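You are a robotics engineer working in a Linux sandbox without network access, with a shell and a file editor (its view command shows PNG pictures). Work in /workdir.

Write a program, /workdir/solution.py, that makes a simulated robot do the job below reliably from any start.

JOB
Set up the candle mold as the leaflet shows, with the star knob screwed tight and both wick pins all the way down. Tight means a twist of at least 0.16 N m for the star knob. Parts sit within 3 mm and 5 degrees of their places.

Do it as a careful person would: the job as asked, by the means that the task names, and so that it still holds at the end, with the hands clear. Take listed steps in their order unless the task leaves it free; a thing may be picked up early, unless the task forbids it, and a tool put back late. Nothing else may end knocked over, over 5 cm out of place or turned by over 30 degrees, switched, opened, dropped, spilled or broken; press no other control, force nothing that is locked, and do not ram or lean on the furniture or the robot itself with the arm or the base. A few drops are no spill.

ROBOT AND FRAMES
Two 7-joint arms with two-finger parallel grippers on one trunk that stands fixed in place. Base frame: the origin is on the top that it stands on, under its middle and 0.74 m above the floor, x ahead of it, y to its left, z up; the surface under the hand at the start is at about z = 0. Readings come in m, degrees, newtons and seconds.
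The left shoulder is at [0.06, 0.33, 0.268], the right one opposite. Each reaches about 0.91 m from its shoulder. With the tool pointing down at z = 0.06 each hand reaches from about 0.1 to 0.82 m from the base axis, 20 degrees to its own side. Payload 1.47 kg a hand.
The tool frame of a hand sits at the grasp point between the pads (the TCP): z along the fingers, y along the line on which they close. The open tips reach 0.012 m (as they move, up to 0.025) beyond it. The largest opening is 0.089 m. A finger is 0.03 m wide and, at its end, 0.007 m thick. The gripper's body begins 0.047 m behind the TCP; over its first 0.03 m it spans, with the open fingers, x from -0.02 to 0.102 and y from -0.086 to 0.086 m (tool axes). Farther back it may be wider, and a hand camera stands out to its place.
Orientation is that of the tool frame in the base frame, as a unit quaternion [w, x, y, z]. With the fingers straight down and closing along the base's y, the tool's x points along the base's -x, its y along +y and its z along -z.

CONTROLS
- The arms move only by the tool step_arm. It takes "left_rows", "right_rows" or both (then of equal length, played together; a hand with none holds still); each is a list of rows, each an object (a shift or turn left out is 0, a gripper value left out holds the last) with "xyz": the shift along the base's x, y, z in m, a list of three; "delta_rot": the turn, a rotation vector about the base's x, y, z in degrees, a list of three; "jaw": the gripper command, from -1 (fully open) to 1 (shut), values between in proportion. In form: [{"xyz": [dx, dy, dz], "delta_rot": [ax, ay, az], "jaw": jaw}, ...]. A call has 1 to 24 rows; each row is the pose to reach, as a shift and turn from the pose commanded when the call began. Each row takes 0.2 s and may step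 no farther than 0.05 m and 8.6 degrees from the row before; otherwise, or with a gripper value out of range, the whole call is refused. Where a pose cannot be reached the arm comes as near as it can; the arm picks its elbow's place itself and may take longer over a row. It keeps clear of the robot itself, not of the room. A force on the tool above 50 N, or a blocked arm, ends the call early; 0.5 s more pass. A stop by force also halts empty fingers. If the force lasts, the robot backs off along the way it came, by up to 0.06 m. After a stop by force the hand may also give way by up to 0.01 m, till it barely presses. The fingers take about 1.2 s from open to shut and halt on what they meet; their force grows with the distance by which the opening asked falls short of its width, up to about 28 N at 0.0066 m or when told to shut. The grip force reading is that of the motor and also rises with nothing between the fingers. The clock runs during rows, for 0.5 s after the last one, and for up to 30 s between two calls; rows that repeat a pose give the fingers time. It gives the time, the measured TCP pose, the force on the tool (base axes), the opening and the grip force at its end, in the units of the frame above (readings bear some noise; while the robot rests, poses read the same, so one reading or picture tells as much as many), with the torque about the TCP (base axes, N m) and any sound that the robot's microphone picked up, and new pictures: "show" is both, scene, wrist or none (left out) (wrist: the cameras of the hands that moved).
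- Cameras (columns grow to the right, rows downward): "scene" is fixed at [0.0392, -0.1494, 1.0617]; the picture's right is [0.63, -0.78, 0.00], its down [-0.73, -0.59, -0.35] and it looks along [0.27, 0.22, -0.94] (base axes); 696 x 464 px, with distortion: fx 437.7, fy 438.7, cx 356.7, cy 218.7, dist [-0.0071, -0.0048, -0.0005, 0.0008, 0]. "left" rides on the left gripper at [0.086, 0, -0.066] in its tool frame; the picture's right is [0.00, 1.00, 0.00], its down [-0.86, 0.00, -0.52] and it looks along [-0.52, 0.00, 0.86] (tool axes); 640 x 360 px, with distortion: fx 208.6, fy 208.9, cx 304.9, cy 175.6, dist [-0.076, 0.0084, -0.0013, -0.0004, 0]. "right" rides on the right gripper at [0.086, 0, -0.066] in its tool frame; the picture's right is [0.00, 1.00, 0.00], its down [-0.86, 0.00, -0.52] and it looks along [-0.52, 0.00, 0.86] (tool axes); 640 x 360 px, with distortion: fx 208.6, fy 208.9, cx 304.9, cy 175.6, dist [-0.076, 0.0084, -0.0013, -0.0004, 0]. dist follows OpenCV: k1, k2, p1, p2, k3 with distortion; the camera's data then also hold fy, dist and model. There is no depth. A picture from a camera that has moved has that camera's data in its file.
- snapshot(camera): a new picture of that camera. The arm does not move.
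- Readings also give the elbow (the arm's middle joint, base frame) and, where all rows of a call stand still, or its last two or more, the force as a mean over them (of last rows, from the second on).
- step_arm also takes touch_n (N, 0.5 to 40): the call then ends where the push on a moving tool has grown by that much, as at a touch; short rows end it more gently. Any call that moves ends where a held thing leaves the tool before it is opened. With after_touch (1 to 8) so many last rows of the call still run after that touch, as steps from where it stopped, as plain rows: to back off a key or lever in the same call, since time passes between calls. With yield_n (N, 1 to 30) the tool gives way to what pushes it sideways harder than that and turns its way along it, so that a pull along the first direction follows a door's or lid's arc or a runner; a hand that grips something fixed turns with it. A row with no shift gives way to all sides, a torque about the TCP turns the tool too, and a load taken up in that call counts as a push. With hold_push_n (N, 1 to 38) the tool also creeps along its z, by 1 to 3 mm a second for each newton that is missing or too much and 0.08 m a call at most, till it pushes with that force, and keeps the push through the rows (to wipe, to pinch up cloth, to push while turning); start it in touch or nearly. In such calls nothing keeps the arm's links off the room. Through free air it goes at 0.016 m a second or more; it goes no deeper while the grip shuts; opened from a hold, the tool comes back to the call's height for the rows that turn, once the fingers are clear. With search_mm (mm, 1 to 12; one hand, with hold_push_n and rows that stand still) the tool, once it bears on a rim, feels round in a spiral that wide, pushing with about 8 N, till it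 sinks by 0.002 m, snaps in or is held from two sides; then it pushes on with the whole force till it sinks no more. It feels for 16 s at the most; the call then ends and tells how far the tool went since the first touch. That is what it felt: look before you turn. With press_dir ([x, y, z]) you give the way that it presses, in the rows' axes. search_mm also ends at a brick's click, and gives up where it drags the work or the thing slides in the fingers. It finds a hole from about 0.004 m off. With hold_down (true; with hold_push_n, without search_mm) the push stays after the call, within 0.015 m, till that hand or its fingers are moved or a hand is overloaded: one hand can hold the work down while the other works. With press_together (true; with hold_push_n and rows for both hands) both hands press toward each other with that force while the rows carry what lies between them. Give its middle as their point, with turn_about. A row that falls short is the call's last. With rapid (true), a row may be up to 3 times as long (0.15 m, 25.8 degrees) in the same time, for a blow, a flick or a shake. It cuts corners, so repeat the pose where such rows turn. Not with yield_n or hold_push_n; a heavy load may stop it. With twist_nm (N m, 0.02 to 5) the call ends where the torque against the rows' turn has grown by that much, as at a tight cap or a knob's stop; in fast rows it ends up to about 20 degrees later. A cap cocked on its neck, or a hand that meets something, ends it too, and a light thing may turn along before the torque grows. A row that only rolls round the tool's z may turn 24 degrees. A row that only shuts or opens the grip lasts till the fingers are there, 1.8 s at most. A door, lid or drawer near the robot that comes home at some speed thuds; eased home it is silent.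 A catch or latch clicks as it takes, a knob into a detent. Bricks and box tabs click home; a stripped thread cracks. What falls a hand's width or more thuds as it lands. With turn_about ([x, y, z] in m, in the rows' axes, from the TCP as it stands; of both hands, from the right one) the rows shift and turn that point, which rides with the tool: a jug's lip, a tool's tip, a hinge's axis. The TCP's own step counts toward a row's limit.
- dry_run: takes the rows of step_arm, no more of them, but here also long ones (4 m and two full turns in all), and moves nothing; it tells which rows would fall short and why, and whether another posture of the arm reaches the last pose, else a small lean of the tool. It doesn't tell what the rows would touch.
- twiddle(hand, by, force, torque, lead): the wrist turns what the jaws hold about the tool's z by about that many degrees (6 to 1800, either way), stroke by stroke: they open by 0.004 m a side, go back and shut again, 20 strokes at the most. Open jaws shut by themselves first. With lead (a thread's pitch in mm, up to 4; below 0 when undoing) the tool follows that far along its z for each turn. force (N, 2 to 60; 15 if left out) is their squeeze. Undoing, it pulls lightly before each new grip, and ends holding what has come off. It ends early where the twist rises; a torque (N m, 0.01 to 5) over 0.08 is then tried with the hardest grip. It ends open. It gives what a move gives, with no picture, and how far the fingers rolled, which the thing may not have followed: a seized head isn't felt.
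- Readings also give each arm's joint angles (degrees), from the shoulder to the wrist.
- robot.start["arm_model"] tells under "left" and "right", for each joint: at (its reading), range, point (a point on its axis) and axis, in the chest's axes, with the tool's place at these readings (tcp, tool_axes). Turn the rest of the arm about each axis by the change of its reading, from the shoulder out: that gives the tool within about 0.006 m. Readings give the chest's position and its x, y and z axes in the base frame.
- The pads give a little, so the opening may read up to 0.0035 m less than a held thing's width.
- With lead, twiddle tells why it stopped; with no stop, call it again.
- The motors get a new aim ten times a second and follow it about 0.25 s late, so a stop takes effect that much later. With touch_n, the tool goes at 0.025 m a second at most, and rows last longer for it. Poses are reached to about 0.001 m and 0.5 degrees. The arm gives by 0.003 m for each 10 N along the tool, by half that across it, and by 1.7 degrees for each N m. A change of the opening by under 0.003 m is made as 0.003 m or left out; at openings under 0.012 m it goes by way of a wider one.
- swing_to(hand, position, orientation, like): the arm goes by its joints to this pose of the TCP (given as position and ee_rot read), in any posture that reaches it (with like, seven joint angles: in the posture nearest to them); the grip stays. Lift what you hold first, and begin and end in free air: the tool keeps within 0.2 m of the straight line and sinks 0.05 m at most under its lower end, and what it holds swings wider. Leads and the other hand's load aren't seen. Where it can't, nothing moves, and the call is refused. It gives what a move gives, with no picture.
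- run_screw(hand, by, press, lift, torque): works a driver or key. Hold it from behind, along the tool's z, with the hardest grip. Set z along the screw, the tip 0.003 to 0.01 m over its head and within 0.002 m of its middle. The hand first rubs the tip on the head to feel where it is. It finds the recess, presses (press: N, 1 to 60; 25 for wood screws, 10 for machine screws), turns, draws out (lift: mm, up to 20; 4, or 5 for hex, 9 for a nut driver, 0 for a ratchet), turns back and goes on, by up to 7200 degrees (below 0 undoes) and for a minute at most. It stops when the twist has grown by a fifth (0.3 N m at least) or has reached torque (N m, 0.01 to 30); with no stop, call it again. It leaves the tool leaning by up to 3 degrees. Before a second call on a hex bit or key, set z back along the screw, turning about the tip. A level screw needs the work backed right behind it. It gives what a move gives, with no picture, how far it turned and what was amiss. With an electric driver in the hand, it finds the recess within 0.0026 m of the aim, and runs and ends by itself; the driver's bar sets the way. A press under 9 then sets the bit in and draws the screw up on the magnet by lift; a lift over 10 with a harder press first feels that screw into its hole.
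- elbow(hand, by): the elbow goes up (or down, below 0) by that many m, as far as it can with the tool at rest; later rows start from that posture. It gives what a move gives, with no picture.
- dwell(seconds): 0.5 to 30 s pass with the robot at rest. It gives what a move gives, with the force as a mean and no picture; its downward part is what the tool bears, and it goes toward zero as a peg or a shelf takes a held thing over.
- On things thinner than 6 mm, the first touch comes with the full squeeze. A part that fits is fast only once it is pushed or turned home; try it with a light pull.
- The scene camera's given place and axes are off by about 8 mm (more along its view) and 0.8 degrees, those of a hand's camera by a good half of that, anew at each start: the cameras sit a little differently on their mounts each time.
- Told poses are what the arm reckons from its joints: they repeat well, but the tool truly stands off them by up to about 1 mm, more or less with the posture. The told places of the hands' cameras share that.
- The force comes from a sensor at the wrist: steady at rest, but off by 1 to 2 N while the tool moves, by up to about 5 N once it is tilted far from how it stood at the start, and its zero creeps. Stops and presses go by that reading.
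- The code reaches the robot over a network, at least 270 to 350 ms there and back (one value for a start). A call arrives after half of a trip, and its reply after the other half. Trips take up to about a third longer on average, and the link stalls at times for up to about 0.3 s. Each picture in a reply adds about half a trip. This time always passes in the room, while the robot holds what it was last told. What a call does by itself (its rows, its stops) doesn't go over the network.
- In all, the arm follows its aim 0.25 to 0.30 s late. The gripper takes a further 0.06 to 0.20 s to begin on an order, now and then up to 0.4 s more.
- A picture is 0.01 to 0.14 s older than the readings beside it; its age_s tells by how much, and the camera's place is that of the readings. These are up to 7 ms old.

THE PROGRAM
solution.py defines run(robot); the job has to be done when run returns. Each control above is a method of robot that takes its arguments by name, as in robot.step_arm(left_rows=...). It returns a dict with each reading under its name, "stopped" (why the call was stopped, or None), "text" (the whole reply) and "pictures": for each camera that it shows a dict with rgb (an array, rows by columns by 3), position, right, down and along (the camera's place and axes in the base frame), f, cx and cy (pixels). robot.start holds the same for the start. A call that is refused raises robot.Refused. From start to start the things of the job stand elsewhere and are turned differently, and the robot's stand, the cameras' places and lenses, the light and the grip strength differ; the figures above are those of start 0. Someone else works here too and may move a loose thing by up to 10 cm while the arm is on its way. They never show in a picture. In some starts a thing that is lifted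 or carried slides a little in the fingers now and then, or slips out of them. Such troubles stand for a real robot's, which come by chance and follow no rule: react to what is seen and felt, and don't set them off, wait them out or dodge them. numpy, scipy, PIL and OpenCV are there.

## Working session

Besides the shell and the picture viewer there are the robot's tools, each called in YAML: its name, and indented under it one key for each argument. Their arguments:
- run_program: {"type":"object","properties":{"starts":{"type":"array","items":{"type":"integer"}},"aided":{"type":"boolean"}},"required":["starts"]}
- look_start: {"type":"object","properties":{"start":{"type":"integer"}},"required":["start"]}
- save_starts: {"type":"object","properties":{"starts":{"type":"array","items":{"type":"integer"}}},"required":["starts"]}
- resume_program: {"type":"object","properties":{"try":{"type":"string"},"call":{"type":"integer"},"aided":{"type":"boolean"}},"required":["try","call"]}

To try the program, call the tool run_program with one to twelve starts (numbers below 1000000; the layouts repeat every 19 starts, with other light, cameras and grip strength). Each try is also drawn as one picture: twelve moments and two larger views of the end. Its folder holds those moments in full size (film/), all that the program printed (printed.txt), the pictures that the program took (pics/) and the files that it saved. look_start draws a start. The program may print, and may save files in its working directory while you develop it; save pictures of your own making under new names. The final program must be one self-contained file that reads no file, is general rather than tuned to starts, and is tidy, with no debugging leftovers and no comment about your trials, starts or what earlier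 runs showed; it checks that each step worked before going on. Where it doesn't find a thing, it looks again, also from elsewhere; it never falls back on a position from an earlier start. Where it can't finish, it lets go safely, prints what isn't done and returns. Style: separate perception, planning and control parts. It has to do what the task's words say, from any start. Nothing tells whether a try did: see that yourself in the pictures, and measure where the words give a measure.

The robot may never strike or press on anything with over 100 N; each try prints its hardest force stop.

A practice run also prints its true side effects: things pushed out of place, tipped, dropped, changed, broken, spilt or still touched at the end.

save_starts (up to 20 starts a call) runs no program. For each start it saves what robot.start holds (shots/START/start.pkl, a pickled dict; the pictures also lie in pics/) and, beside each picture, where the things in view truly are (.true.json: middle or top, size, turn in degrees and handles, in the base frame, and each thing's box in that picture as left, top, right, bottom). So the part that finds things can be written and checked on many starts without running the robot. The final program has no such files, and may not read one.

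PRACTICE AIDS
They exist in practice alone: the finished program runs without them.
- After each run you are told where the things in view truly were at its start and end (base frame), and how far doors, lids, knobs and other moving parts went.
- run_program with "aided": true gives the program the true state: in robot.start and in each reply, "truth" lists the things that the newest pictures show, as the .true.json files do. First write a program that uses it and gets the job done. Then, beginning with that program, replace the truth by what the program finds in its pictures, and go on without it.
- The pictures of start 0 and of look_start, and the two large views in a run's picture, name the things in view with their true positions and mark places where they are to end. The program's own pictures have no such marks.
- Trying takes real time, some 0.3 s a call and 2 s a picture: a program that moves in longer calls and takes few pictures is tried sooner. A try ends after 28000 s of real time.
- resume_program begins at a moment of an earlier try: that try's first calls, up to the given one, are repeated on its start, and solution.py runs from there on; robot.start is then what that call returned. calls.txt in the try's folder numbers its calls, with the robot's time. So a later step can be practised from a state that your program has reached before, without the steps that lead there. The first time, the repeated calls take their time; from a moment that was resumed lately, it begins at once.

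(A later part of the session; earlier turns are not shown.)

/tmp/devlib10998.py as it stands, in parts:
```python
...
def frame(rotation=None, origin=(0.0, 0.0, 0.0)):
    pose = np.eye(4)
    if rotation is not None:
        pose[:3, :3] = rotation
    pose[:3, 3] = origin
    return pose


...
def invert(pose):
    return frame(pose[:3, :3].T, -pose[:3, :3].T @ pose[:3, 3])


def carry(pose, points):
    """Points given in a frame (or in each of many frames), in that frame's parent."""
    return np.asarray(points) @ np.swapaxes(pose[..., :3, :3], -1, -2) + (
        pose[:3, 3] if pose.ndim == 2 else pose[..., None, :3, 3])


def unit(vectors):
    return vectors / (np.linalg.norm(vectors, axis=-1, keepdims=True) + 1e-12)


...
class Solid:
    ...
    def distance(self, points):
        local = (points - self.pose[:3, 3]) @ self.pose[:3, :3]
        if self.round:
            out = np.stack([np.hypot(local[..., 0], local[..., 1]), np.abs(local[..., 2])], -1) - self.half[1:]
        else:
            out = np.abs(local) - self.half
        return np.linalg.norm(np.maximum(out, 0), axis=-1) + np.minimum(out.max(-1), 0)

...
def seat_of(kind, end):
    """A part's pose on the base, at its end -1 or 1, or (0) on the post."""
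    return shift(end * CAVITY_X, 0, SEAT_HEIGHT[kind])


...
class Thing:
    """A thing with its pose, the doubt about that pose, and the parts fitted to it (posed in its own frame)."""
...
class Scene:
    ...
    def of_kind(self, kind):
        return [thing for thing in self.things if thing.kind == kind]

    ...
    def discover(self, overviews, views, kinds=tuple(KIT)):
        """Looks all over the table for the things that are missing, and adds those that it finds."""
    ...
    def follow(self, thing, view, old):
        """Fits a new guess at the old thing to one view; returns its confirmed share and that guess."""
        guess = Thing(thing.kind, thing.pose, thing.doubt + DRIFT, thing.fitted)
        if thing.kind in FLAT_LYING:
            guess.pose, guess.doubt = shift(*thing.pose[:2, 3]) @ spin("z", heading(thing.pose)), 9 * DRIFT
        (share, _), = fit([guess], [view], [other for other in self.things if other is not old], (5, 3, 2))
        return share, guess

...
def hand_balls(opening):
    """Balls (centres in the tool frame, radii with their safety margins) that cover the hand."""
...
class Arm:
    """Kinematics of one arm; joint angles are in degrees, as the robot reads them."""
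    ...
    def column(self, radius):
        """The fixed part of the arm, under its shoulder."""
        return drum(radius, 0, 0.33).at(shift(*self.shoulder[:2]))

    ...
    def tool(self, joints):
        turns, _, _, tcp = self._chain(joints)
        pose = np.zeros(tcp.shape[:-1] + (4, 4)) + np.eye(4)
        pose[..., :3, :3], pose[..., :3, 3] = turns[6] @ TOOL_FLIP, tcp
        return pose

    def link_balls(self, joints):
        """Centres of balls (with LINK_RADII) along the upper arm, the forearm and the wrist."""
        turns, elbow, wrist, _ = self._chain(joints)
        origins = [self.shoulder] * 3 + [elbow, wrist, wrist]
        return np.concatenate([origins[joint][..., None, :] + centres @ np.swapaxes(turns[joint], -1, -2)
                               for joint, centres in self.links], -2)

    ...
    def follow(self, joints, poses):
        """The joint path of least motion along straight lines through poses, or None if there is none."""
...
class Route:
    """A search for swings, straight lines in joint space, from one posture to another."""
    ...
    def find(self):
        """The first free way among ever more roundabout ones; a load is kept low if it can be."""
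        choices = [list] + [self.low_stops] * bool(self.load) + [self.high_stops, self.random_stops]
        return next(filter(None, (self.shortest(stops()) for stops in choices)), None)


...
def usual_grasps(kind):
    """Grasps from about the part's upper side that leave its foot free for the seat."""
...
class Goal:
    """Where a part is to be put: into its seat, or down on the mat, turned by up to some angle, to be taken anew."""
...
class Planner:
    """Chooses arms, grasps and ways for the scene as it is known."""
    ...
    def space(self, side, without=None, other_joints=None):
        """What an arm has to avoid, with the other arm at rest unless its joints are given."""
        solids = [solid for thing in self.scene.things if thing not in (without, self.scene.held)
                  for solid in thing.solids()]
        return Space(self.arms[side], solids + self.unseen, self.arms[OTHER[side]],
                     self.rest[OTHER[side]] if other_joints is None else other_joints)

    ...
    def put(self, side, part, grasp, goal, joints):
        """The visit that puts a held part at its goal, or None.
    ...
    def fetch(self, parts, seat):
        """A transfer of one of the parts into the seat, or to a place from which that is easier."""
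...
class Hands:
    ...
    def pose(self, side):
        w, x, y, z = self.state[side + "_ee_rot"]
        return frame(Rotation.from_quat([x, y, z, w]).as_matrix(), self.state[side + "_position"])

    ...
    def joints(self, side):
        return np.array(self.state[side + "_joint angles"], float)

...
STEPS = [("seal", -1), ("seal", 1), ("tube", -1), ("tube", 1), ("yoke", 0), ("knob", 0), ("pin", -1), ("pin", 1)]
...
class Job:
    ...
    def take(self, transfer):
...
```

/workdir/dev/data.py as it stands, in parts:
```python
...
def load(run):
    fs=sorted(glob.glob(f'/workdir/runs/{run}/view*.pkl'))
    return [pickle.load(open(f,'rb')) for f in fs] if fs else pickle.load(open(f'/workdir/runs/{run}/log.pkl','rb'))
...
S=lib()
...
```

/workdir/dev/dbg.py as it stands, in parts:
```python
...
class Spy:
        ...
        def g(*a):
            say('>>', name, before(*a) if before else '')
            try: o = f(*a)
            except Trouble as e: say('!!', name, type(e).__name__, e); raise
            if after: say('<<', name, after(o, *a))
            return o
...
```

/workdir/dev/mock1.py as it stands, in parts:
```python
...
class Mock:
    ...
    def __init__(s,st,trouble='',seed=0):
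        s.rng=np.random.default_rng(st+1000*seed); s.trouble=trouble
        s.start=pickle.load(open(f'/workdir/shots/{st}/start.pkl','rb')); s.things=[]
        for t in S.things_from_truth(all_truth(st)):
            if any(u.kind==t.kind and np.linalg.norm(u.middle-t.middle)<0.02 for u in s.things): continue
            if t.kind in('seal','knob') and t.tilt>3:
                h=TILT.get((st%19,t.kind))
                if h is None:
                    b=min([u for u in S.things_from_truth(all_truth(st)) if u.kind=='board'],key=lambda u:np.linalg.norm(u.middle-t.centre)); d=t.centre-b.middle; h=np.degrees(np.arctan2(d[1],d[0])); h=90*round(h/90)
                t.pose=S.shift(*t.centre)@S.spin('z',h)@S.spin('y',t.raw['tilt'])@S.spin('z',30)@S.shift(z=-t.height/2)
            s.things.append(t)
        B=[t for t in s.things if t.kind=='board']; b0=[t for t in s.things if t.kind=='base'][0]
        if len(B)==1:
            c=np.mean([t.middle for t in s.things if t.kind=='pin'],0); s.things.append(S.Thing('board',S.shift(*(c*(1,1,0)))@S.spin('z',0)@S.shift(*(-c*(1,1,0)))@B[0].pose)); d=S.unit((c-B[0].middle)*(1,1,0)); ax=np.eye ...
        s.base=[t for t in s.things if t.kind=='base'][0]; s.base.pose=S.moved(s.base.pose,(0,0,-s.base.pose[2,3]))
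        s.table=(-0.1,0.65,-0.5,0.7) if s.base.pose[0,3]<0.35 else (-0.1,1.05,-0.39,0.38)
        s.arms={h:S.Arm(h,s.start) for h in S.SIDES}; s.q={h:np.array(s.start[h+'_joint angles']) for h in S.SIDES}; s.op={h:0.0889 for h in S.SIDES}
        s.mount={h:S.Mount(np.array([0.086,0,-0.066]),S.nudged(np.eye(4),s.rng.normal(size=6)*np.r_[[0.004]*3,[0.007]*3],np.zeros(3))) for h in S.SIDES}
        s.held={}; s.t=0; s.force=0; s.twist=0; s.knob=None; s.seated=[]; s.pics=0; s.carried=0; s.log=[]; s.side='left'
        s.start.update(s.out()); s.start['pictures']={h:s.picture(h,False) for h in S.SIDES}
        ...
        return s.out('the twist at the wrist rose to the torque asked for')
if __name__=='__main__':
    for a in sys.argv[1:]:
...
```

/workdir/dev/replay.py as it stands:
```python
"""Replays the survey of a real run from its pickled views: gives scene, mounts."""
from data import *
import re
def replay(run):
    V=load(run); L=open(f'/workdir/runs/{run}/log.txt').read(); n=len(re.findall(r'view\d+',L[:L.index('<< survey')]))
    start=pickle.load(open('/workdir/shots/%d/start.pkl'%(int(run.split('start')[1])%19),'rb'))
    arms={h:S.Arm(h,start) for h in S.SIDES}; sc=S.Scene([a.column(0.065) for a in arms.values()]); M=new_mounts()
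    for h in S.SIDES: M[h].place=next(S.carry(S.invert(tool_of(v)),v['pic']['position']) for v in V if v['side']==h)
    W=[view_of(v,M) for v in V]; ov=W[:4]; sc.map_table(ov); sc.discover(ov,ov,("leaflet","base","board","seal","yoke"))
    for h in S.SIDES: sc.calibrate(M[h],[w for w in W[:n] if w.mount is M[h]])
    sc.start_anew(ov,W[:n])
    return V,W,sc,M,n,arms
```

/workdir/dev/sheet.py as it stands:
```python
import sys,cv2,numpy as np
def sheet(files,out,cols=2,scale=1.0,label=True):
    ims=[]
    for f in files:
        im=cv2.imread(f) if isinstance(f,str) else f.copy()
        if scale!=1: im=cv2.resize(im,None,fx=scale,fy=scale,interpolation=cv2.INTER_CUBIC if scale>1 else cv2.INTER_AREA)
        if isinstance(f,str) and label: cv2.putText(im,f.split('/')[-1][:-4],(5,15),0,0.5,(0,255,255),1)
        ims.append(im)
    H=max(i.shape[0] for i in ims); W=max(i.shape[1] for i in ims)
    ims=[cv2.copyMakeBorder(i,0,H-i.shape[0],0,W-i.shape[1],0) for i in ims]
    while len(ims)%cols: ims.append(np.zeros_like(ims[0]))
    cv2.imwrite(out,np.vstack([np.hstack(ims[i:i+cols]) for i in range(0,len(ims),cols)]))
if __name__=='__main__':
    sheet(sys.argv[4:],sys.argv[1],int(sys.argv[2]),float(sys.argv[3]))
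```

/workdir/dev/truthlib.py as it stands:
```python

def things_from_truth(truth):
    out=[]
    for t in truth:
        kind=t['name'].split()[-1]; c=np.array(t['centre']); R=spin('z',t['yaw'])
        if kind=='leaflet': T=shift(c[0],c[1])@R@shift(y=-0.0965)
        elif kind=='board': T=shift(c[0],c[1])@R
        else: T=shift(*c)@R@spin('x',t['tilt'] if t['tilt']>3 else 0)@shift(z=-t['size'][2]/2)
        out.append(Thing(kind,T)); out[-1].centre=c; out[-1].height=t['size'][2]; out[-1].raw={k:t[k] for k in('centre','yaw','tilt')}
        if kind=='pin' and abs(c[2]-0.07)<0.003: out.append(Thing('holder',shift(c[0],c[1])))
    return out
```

View /tmp/a.png

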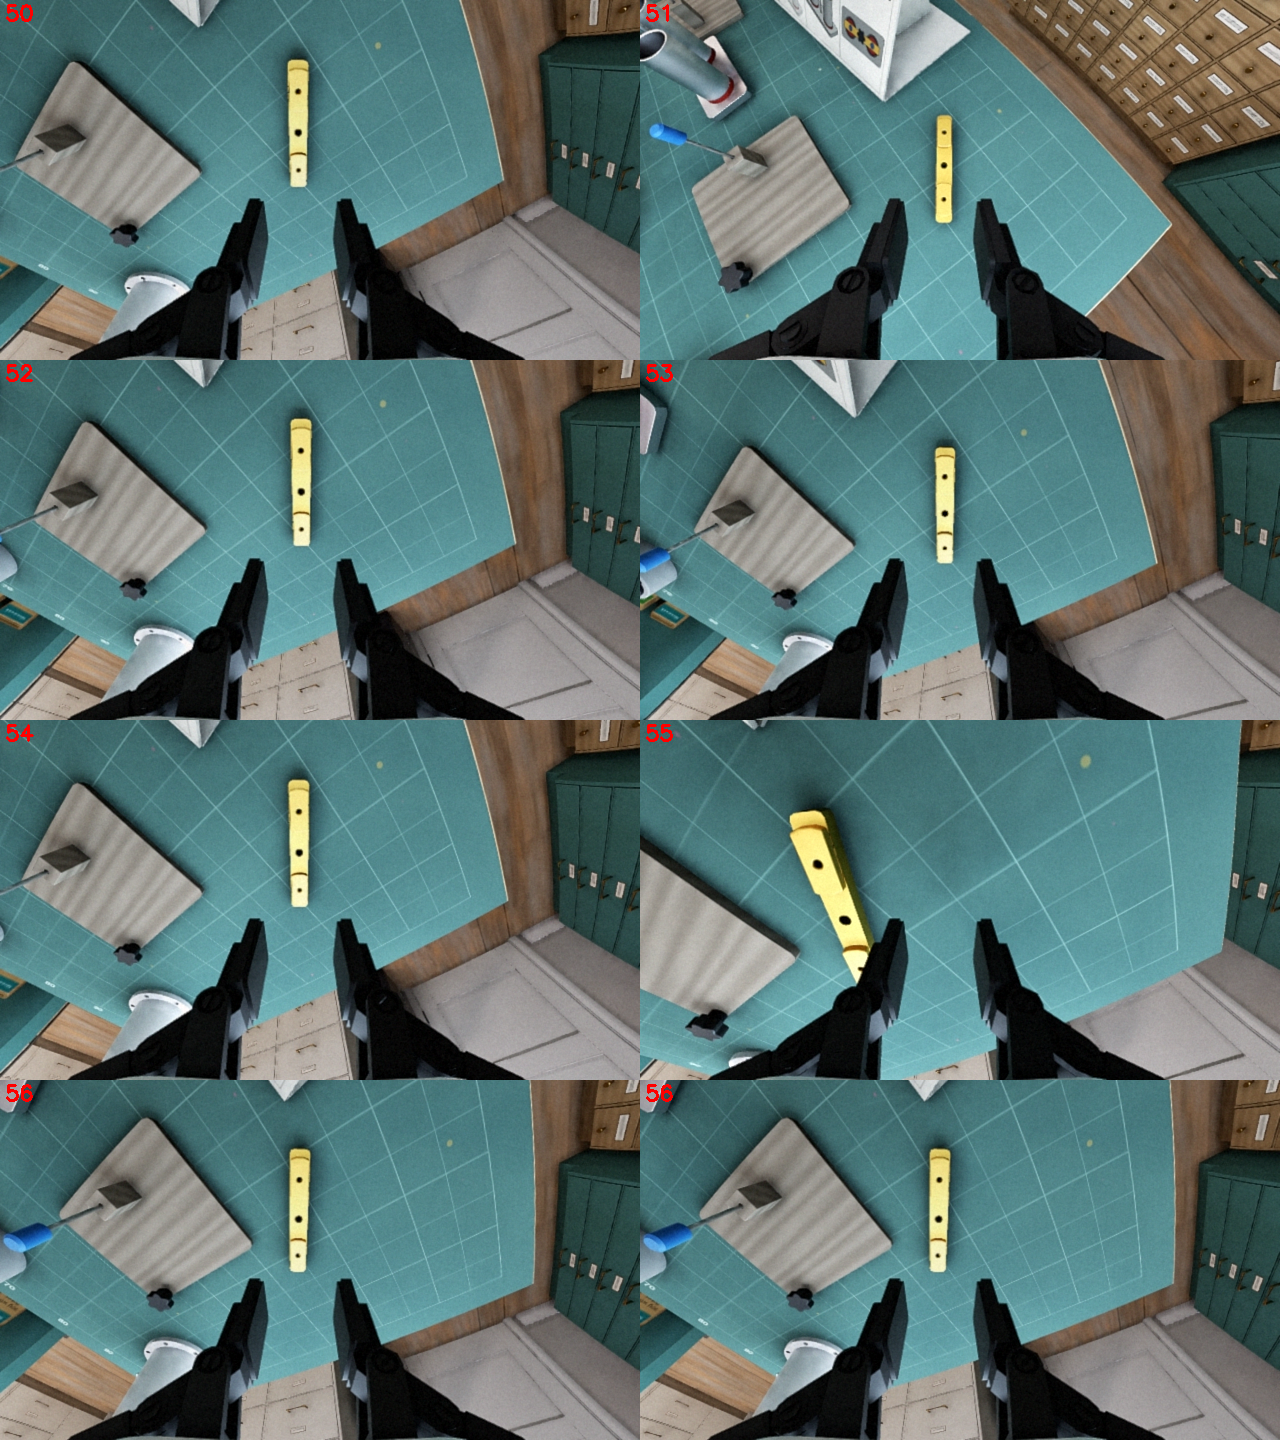

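```bash
cd /workdir/runs; for d in 01[6-9]_* 02[0-9]_*; do [ -f $d/log.txt ] && n=$(grep -c REFUSED $d/log.txt) && [ $n -gt 0 ] && echo $d $n $(grep REFUSED $d/log.txt | sort | uniq -c | cut -c1-100); done; ls; cd 024_start66; awk '/kn:l10/{f=1} f' log.txt | cut -c1-220 | head -90
```

```text
016_start23 2 2 REFUSED swing_to it found no way there; nothing moved
017_start45 7 7 REFUSED swing_to it found no way there; nothing moved
019_start48 1 1 REFUSED swing_to it found no way there; nothing moved
021_start57 5 5 REFUSED swing_to it found no way there; nothing moved
024_start67 7 7 REFUSED swing_to it found no way there; nothing moved
024_start76 60 60 REFUSED swing_to it found no way there; nothing moved
002_start13
004_start0
005_start1
006_start20
006_start9
007_start10
007_start5
007_start7
008_start7
009_start19
009_start21
009_start22
009_start23
009_start27
009_start29
009_start32
009_start35
009_start37
010_start5
010_start7
011_start1
011_start11
011_start14
011_start2
011_start3
011_start7
012_start19
012_start21
012_start22
012_start23
012_start24
012_start26
012_start27
012_start29
012_start32
012_start34
012_start35
012_start37
013_start23
014_start23
015_start23
016_start23
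017_start39
017_start40
017_start41
017_start42
017_start43
017_start44
017_start45
017_start46
017_start47
017_start48
017_start49
017_start51
019_start48
020_start6
021_start52
021_start53
021_start54
021_start55
021_start56
021_start57
021_start58
021_start59
021_start60
021_start61
021_start62
021_start63
022_start60
023_start60
024_start64
024_start65
024_start66
024_start67
024_start68
024_start70
024_start71
024_start72
024_start73
024_start74
024_start75
024_start76
>> take ('kn:l10*', 3.9)
   c131 t247 step_ l 1x jaw=-0.12  -> [488.2, -39.3, 184.3] F[0.1, 0.6, 0.1] Tz0.0 op50.3/0 
   c132 t250 swing l   -> [720.1, 37.9, 175.0] F[-0.1, 0.7, 0.3] Tz-0.01 op50.3/0 
>> look_at 
   c133 view41
<< look_at ('knob', None, 0.97)
   c134 t252 step_ l 3x xyz=[0.0, -0.0, -91.6]  -> [720.6, 36.9, 85.1] F[0.6, 1.0, 1.0] Tz-0.01 op50.3/0 
>> look_at 
   c135 view42
<< look_at ('knob', None, 0.93)
   c136 t256 step_ l 7x xyz=[2.7, -5.9, -40.9] delta_rot=[0.07, 0.3, 0.21] {'touch_n': 5} -> [722.5, 31.7, 43.4] F[0.2, 0.9, 0.4] Tz-0.01 op50.3/0 
   c137 t258 step_ l 1x jaw=1.0  -> [722.8, 32.1, 42.9] F[0.1, 0.6, 0.4] Tz-0.02 op0.0/17 
   c138 t260 step_ l 1x jaw=-0.12  -> [722.8, 32.1, 42.9] F[0.3, 0.5, 0.3] Tz-0.02 op50.0/0 
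!! take Trouble the fingers did not close on the knob as planned
   c139 t262 step_ l 5x xyz=[-3.2, 6.7, 130.8] delta_rot=[0.01, 0.01, 0.06]  -> [719.3, 38.3, 173.5] F[0.3, 0.4, 0.2] Tz-0.01 op50.0/0 
>> fetch 
<< fetch 36
>> take ('kn:l-10*', 5.2)
   c140 t264 step_ l 1x jaw=-0.21  -> [719.5, 38.2, 173.7] F[0.4, 0.7, 0.3] Tz-0.01 op54.1/0 
   c141 t267 swing l   -> [715.7, 21.1, 175.4] F[-0.4, 0.7, 0.5] Tz-0.03 op54.1/0 
>> look_at 
   c142 view43
!! look_at Moved things at the knob are not as they were
!! take Moved things at the knob are not as they were
>> fetch 
<< fetch 38
>> take ('kn:r-10*', 5.1)
   c143 t271 step_ r 1x jaw=-0.12  -> [199.8, -599.9, 400.2] F[0.5, 0.1, -0.1] Tz0.0 op50.3/0 
   c144 t274 swing l   -> [470.3, 295.2, 426.0] F[0.0, 0.5, 0.2] Tz0.0 op54.1/0 
   c145 t277 swing l   -> [200.0, 599.9, 399.9] F[0.1, 0.1, 0.0] Tz0.01 op54.1/0 
   c146 t279 swing r   -> [395.8, -567.8, 425.3] F[0.9, 0.2, 0.1] Tz0.0 op50.3/0 
   c147 t283 swing r   -> [729.1, -48.9, 175.8] F[0.1, 0.0, 0.3] Tz0.0 op50.3/0 
>> look_at 
   c148 view44
<< look_at ('knob', None, 0.96)
   c149 t287 step_ r 3x xyz=[0.0, 0.0, -91.4]  -> [729.8, -48.0, 84.1] F[0.1, 0.1, 0.2] Tz0.01 op50.3/0 
>> look_at 
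   c150 view45
<< look_at ('knob', None, 0.93)
   c151 t290 step_ r 6x xyz=[6.9, 0.5, -39.4] delta_rot=[-0.0, 0.0, -0.12] {'touch_n': 5} -> [736.1, -47.0, 44.8] F[0.4, 0.1, 0.2] Tz-0.01 op50.3/0 
   c152 t292 step_ r 1x jaw=1.0  -> [735.9, -46.9, 44.7] F[0.3, 0.3, 0.5] Tz0.0 op32.0/22 
   c153 t294 step_ r 4x xyz=[0.0, 0.0, 136.0] delta_rot=[0.0, -0.0, 0.12]  -> [736.1, -47.0, 180.6] F[0.6, 0.0, 0.5] Tz-0.01 op32.0/22 
   c154 view46
>> check_hold 
<< check_hold (None, [0.66, 0.65, 0.69, 0.73])
>> deliver 
>> set_down 
   c155 t298 swing r   -> [582.3, -176.6, 181.2] F[0.4, 0.5, 0.5] Tz-0.01 op32.0/22 
   c156 view47
>> check_hold 
<< check_hold (None, [0.74, 0.75, 0.74, 0.76])
   c157 t300 step_ r 4x xyz=[0.1, -0.1, -136.9]  -> [582.6, -176.6, 44.8] F[0.7, 0.4, 0.1] Tz-0.01 op32.0/23 
   c158 t303 step_ r 12x xyz=[0.0, 0.0, -12.0] {'touch_n': 3} -> [582.4, -176.6, 36.0] F[0.5, -0.1, 0.6] Tz0.0 op32.0/22 stopped in row 11 (right hand): the force on the tool changed by as much as was asked; the commande
   c159 t305 step_ r 1x jaw=-0.12  -> [582.4, -176.6, 35.9] F[0.3, 0.1, 0.3] Tz0.0 op50.0/0 
   c160 t307 step_ r 3x xyz=[3.8, 5.8, 39.4]  -> [585.9, -170.6, 75.2] F[0.1, -0.2, -0.2] Tz0.0 op50.0/0 
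   c161 view48
   c162 t309 step_ r 3x xyz=[-0.4, 0.2, 99.7] delta_rot=[-0.0, -0.04, 0.06]  -> [585.4, -170.9, 174.8] F[1.0, -0.4, 0.3] Tz-0.04 op50.0/0 
>> fetch 
<< fetch 41
>> take ('kn:r0', 0.8)
   c163 t312 swing r   -> [580.9, -180.1, 174.5] F[0.4, 0.1, 0.3] Tz0.0 op50.0/0 
>> look_at 
   c164 view49
<< look_at ('knob', None, 0.89)
   c165 t314 step_ r 3x xyz=[0.0, 0.0, -99.4]  -> [580.6, -180.5, 75.1] F[0.3, -0.1, -0.1] Tz0.01 op50.0/0 
>> look_at 
   c166 view50
<< look_at ('knob', None, 0.85)
   c167 t318 step_ r 6x xyz=[-0.3, -0.9, -40.1] delta_rot=[-0.04, -0.06, -0.26] {'touch_n': 5} -> [580.7, -181.4, 35.8] F[0.5, 0.0, 0.4] Tz0.0 op50.0/0 
   c168 t319 step_ r 1x jaw=1.0  -> [580.7, -181.5, 35.8] F[0.3, -0.1, 0.6] Tz0.01 op32.0/22 
   c169 t321 step_ r 5x xyz=[0.0, 0.0, 145.0] delta_rot=[0.04, 0.06, 0.26]  -> [579.9, -181.3, 180.6] F[0.5, 0.2, -0.2] Tz-0.01 op32.0/5 
   c170 view51
>> check_hold 
<< check_hold (None, [0.73, 0.73, 0.73, 0.73])
>> deliver 
   c171 t325 swing r   -> [487.9, -40.6, 187.7] F[0.4, 0.0, -0.1] Tz0.0 op32.0/22 
>> insert 
>> sight 
>> look_at 
   c172 view52
>> check_hold 
<< check_hold (None, [0.84, 0.84, 0.8, 0.8])
<< look_at ('base', None, 0.77)
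<< sight ([487.5, -40.0, 152.6], [-0.4, 0.1, 35.8])
   c173 t327 step_ r 2x xyz=[-0.0, 0.7, -18.0] delta_rot=[-0.17, -0.03, 0.02]  -> [487.3, -39.6, 169.8] F[0.3, 0.0, 0.3] Tz0.01 op32.0/22 
>> sight 
>> look_at 
   c174 view53
>> check_hold 
<< check_hold (None, [0.81, 0.81, 0.84, 0.82])
```

```bash
cd /workdir/dev; export OMP_NUM_THREADS=1; cat > y1.py <<'EOF'
from replay import *
def setup(run,upto,keep):
    V,W,sc,M,n,arms=replay(run); mold=sc.of_kind('base')[0]
    for k,e in S.STEPS[:upto]:
        sc.things.remove(sc.of_kind(k)[0]); mold.fitted.append(S.Thing(k,S.seat_of(k,e)))
    return V,W,sc,M,arms,mold
if __name__=='__main__':
    V,W,sc,M,arms,mold=setup('024_start76',4,None); pickle.dump((sc.things,),open('/dev/null','wb')) if 0 else 0
    sc.things.remove(sc.of_kind('yoke')[0]); sc.discover([W[55]],[W[55]],['yoke']); y=sc.of_kind('yoke')[0]; print(y.pose,y.tilt)
    st=V[55]['state']; J=lambda h: np.array(st[h+'_joint angles']); P=S.Planner(arms,sc,J); print(J('right'),J('left'), arms['right'].low, arms['right'].high)
    t=P.fetch([y],S.Goal(mold.pose@S.seat_of('yoke',0),True)); print(t.cost,t.grasp.pitch,t.take.side,t.take.joints.round(),t.goal.pose); print(arms['right'].tool(t.take.joints))
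    sp=P.space('right'); path=S.Route(sp,J('right'),t.take.joints,0.038,None,[]).find()
    for q in path: print(q.round(),arms['right'].tool(q)[:3,3])
    V,W,sc,M,arms,mold=setup('024_start67',5,None); st=V[42]['state']; J=lambda h: np.array(st[h+'_joint angles']); P=S.Planner(arms,sc,J); print(J('right'))
    k=sc.of_kind('knob')[0]; sc.held=k; g=[g for g in S.usual_grasps('knob') if g.pitch==0][0]; v=P.put('right',k,g,S.Goal(mold.pose@S.seat_of('knob',0),True),J('right')); print(v.joints.round(),arms['right'].tool(v.joints))
    bar=[]
    for i in range(5):
        path=S.Route(P.space('right'),J('right'),v.joints,0.032,S.Thing('knob',S.invert(g.pose)),bar).find(); print('route')
        for q in path: print('  ',q.round(),arms['right'].tool(q)[:3,3])
        bar.append((J('right'),path[0]))
    for i in (43,44,46,48,49): print(i+1,V[i]['state']['right_joint angles'])
EOF
timeout 560 python3 y1.py
```

```text
[[ 0.544   0.839  -0.0083  0.4189]
 [ 0.8389 -0.5441 -0.0119 -0.2067]
 [-0.0145 -0.0004 -0.9999  0.0175]
 [ 0.      0.      0.      1.    ]] 179.1682545862917
[ 15.6 -12.    3.6 138.9   0.8  52.8 -40.1] [-47.8 -32.1  -9.8 117.3  -5.1  94.4   3.7] [-169. -110. -169.   33. -169.  -89. -169.] [169. 112. 169. 175. 169. 172. 169.]
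16.02847029269711 -120 right [-148.   82.   92.  173.  -39.   37.  -59.] [[-0.5843 -0.4167 -0.6964  0.4884]
 [ 0.2678 -0.9091  0.3192 -0.2238]
 [-0.766   0.      0.6428  0.052 ]
 [ 0.      0.      0.      1.    ]]
[[ 0.2792  0.839   0.467   0.3632]
 [ 0.4298 -0.5441  0.7206 -0.2926]
 [ 0.8587 -0.0004 -0.5125  0.175 ]
 [ 0.      0.      0.      1.    ]]
[-47.  22.  54. 128. -20.  51. -23.] [ 0.4828 -0.2836  0.0664]
[-84.  41.  99. 132. -39.  34. -36.] [ 0.5517 -0.1947  0.2203]
[-104.   68.  108.  162.  -47.   44.  -39.] [ 0.3492 -0.1629  0.1635]
[-148.   82.   92.  173.  -39.   37.  -59.] [ 0.3632 -0.2926  0.175 ]
[ -32.3  -41.1   57.3  143.9 -142.9  -66.5  151.1]
[ 62.   7.   4. 115.  -1.  58.  12.] [[ 0.5762  0.8173 -0.0012  0.2601]
 [ 0.8173 -0.5762 -0.0003  0.1243]
 [-0.0009 -0.0008 -1.      0.1886]
 [ 0.      0.      0.      1.    ]]
route
   [ 32. -14.  24. 146. -61.  14.  77.] [0.3233 0.0727 0.2116]
   [ 62.   7.   4. 115.  -1.  58.  12.] [0.2601 0.1243 0.1886]
route
   [ 37. -18.  21. 146. -47.  17.  63.] [0.3233 0.0727 0.2466]
   [ 62.   7.   4. 115.  -1.  58.  12.] [0.2601 0.1243 0.1886]
route
   [ 45. -30.  25. 154. -37.  23.  64.] [0.2453 0.0551 0.2466]
   [ 62.   7.   4. 115.  -1.  58.  12.] [0.2601 0.1243 0.1886]
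route
   [ 40. -26.  29. 156. -47.  18.  74.] [0.2453 0.0551 0.2116]
   [ 62.   7.   4. 115.  -1.  58.  12.] [0.2601 0.1243 0.1886]
route
   [ -32.  -42.   54.  141. -145.  -71.  152.] [ 0.2008 -0.1523  0.2053]
   [ 37. -18.  21. 146. -47.  17.  63.] [0.3233 0.0727 0.2466]
   [ 62.   7.   4. 115.  -1.  58.  12.] [0.2601 0.1243 0.1886]
44 [-8.1, -52.8, 57.7, 146.9, -135.5, -74.1, 159.0]
45 [128.1, -68.3, -36.9, 163.9, -34.4, 81.6, 129.6]
47 [150.5, -87.6, -48.7, 161.8, -49.4, 99.4, 148.3]
49 [149.8, -85.9, -47.1, 161.2, -47.6, 98.7, 147.4]
50 [61.1, 7.5, 5.3, 114.8, -0.8, 57.9, 12.0]
```

```bash
cd /workdir/dev; export OMP_NUM_THREADS=1; cat > y2.py <<'EOF'
from data import *
start=pickle.load(open('/workdir/shots/10/start.pkl','rb')); arms={h:S.Arm(h,start) for h in S.SIDES}; A=arms['right']
def rep(a,b,op=0.032):
    path=np.linspace(a,b,25); T=A.tool(path); c,r=S.hand_balls(op); H=S.carry(T,c); B=A.link_balls(path); R=S.LINK_RADII; J=S.LINK_JOINTS
    def sol(s,P,r): return (s.distance(P)-r).min()*1000
    d=lambda P,p,Q,q:(np.linalg.norm(P[:,:,None]-Q[:,None],axis=-1)-p[:,None]-q).min()*1000
    tcp=T[:,:3,3]; ch=S.unit(tcp[-1]-tcp[0]); al=np.clip((tcp-tcp[0])@ch,0,np.linalg.norm(tcp[-1]-tcp[0]))
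    print('hand-mast %.0f links-mast %.0f hand-col %.0f low-col %.0f hand-upper %.0f hand-fore %.0f wrist-upper %.0f dev %.0f sink %.0f minz %.0f'%(min(sol(s,H,r) for s in S.MAST),min(sol(s,B,R) for s in S.MAST),sol(A.column(0.065),H,r),sol(A.column(0.065),B[:,J>3],R[J>3]),d(H,r,B[:,J<3],R[J<3]),d(H,r,B[:,J==4],R[J==4]),d(B[:,J>3],R[J>3],B[:,J<3],R[J<3]),np.linalg.norm(tcp-tcp[0]-al[:,None]*ch,axis=1).max()*1000,(min(tcp[0,2],tcp[-1,2])-tcp[:,2].min())*1000,tcp[:,2].min()*1000))
a=[-32.3,-41.1,57.3,143.9,-142.9,-66.5,151.1]
for b in ([32,-14,24,146,-61,14,77],[37,-18,21,146,-47,17,63],[45,-30,25,154,-37,23,64],[40,-26,29,156,-47,18,74]): rep(a,b)
print('76'); q=[[15.6,-12.,3.6,138.9,0.8,52.8,-40.1],[-47,22,54,128,-20,51,-23],[-84,41,99,132,-39,34,-36],[-104,68,108,162,-47,44,-39],[-148,82,92,173,-39,37,-59]]
for x,y in zip(q,q[1:]): rep(x,y)
print('views')
for x in ([-8.1,-52.8,57.7,146.9,-135.5,-74.1,159.0],[128.1,-68.3,-36.9,163.9,-34.4,81.6,129.6],[150.5,-87.6,-48.7,161.8,-49.4,99.4,148.3]): rep(x,np.array(x)+0.01)
p=A.follow([-8.1,-52.8,57.7,146.9,-135.5,-74.1,159.0],[S.frame(A.tool(np.array([-8.1,-52.8,57.7,146.9,-135.5,-74.1,159.0]))[:3,:3],(0.0802,-0.153,0.0617))]); print(p[-1].round()); rep(p[-1],p[-1]+0.01)
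Q=[]
for f in glob.glob('/workdir/runs/02[14]*/view*.pkl'):
    v=pickle.load(open(f,'rb')); Q.append(v['state'][v['side']+'_joint angles'])
Q=np.array(Q); print(len(Q),np.percentile(Q[:,3],[50,75,90,95,99,100]),np.percentile(Q[:,5],[0,1,5,25,50]))
EOF
timeout 560 python3 y2.py; grep -h -B3 -A3 "fell short" ../runs/024_start67/printed.txt; grep -n "text" dbg.py
```

```text
hand-mast 142 links-mast 91 hand-col 100 low-col 105 hand-upper 26 hand-fore 12 wrist-upper 23 dev 57 sink 1 minz 180
hand-mast 142 links-mast 91 hand-col 100 low-col 105 hand-upper 26 hand-fore 12 wrist-upper 23 dev 61 sink 0 minz 180
hand-mast 134 links-mast 89 hand-col 100 low-col 100 hand-upper 26 hand-fore 12 wrist-upper 12 dev 69 sink 2 minz 178
hand-mast 123 links-mast 80 hand-col 100 low-col 91 hand-upper 26 hand-fore 12 wrist-upper 10 dev 60 sink 3 minz 177
76
hand-mast 339 links-mast 167 hand-col 266 low-col 157 hand-upper 262 hand-fore 16 wrist-upper 30 dev 14 sink 0 minz 64
hand-mast 415 links-mast 220 hand-col 316 low-col 177 hand-upper 262 hand-fore 17 wrist-upper 30 dev 32 sink 0 minz 64
hand-mast 269 links-mast 270 hand-col 169 low-col 73 hand-upper 111 hand-fore 17 wrist-upper -15 dev 18 sink 0 minz 163
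hand-mast 269 links-mast 268 hand-col 124 low-col 36 hand-upper 79 hand-fore 14 wrist-upper -52 dev 10 sink 3 minz 160
views
hand-mast 49 links-mast 60 hand-col 102 low-col 99 hand-upper 27 hand-fore 14 wrist-upper 22 dev 0 sink 0 minz 180
hand-mast 70 links-mast 89 hand-col 72 low-col 59 hand-upper 124 hand-fore 15 wrist-upper -0 dev 0 sink 0 minz 180
hand-mast 66 links-mast 86 hand-col 72 low-col 66 hand-upper 108 hand-fore 18 wrist-upper 2 dev 0 sink 0 minz 175
[  -9.  -46.   69.  165. -122.  -52.  147.]
hand-mast 49 links-mast 71 hand-col 59 low-col 55 hand-upper 5 hand-fore 18 wrist-upper -22 dev 0 sink 0 minz 62
1527 [112.8   132.65  149.    156.48  168.474 175.2  ] [-74.1    7.83  32.93  53.4   60.4 ]
At the knob: no free way was found for the right arm.
At the knob: the right hand did not arrive: it fell short.
The mold is set up.
se:r10 se:r-30 tu:r10 tu:r-30 yo:r0 kn:r0 kn:r0 pi:r0 pi:l0 cpu 109
19:                pickle.dump(dict(tag='', side=k['camera'], pic=o['pictures'][k['camera']], truth=s.truth, state={a: b for a, b in s.state.items() if a not in ('pictures', 'text', 'truth', 'arm_model')}), open('view%03d.pkl' % s.n, 'wb'))
```

```bash
cd /workdir/dev; export OMP_NUM_THREADS=1; cat > y3.py <<'EOF'
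from data import *
start=pickle.load(open('/workdir/shots/10/start.pkl','rb')); arms={h:S.Arm(h,start) for h in S.SIDES}
R=S.LINK_RADII; J=S.LINK_JOINTS; c,r=S.hand_balls(0.0889); out=[]
d=lambda P,p,Q,q:(np.linalg.norm(P[:,None]-Q[None],axis=-1)-p[:,None]-q).min()*1000
for f in sorted(glob.glob('/workdir/runs/0[12]*/view*.pkl')):
    v=pickle.load(open(f,'rb')); q=np.array(v['state'][v['side']+'_joint angles']); A=arms[v['side']]; B=A.link_balls(q); H=S.carry(A.tool(q),c)
    out.append((d(H[::5],r[::5],B[J<3],R[J<3]),d(B[J>3],R[J>3],B[J<3],R[J<3]),f[14:],q))
print(len(out))
for k in (0,1):
    print(np.percentile([o[k] for o in out],[0,0.3,1,2,5,10,25]))
    for o in sorted(out,key=lambda o:o[k])[:14]: print(round(o[0]),round(o[1]),o[2],o[3])
EOF
timeout 560 python3 y3.py
```

```text
3823
[  5.3747  65.1451 100.5831 122.2853 157.0693 201.7515 257.9617]
5 -19 024_start67/view042.pkl [ -29.4  -36.    59.4  161.8 -136.5  -47.7  142.4]
20 5 024_start67/view031.pkl [ -74.5  -25.9   29.   160.    42.9  100.6 -159.3]
27 22 024_start67/view044.pkl [  -8.1  -52.8   57.7  146.9 -135.5  -74.1  159. ]
29 25 024_start67/view041.pkl [ -29.7  -37.4   56.8  144.1 -145.2  -63.5  154.3]
31 25 024_start67/view043.pkl [ -32.3  -41.1   57.3  143.9 -142.9  -66.5  151.1]
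34 11 024_start67/view029.pkl [ -77.9  -18.9   27.3  155.2   37.5   99.  -160.4]
54 8 011_start7/view020.pkl [  54.4  -33.   -11.5  157.5   15.1   89.2 -149.8]
63 12 017_start49/view030.pkl [ 81.9 -16.8   8.3 154.2 150.9 -58.9 109.4]
63 12 017_start49/view031.pkl [ 81.9 -16.8   8.3 154.2 150.9 -58.9 109.4]
63 0 024_start72/view022.pkl [ 27.7 -47.4  19.5 163.2  -6.9  84.3 136.5]
63 0 011_start14/view019.pkl [ 32.5 -43.7  25.8 163.3 -11.2  85.7 135.6]
63 0 017_start45/view019.pkl [ 27.9 -47.9  19.4 163.4  -6.9  84.  136.1]
67 5 011_start14/view017.pkl [ 33.1 -37.9  27.8 159.4 -10.2  85.2 139.2]
68 4 011_start7/view019.pkl [ 30.5 -37.7  22.2 160.1 -11.7  87.  142.6]
[-22.8892 -17.7316  -4.8748   2.1578  10.4292  19.9265  30.2823]
150 -23 024_start67/view046.pkl [123.8 -57.4 -52.8 175.2 -50.9  60.  130.8]
160 -23 010_start7/view016.pkl [ 38.4 -20.6   9.2 175.1   7.7  25.4 -34.8]
160 -23 010_start7/view017.pkl [ 38.4 -20.6   9.2 175.1   7.7  25.4 -34.8]
141 -23 011_start14/view015.pkl [ 27.8 -25.2  16.6 175.1  34.6  29.3 -96. ]
183 -22 024_start64/view015.pkl [ 78.1 -37.  -57.2 175.  -39.9  33.  -49.8]
154 -22 010_start7/view015.pkl [ 38.5 -25.    9.2 174.8   7.4  30.1 -34.7]
120 -22 011_start14/view016.pkl [ 25.  -34.1  15.2 174.7  29.6  38.8 -94.6]
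165 -21 024_start64/view016.pkl [ 73.7 -45.8 -52.1 174.3 -37.7  42.9 -50.9]
5 -19 024_start67/view042.pkl [ -29.4  -36.    59.4  161.8 -136.5  -47.7  142.4]
144 -19 010_start7/view018.pkl [ 38.7 -32.2   8.5 173.7   7.3  38.3 -34.8]
151 -19 024_start71/view015.pkl [  35.2  -23.     5.5  173.7   24.8   30.  -102.6]
161 -18 024_start65/view015.pkl [ 42.4 -22.4   1.3 173.4   1.4  29.4 -18.8]
134 -17 024_start71/view016.pkl [  32.3  -30.3    5.2  172.9   20.8   38.  -100.9]
146 -17 012_start37/view015.pkl [ 29.9 -22.4   6.4 172.7  23.6  32.   68.1]
```

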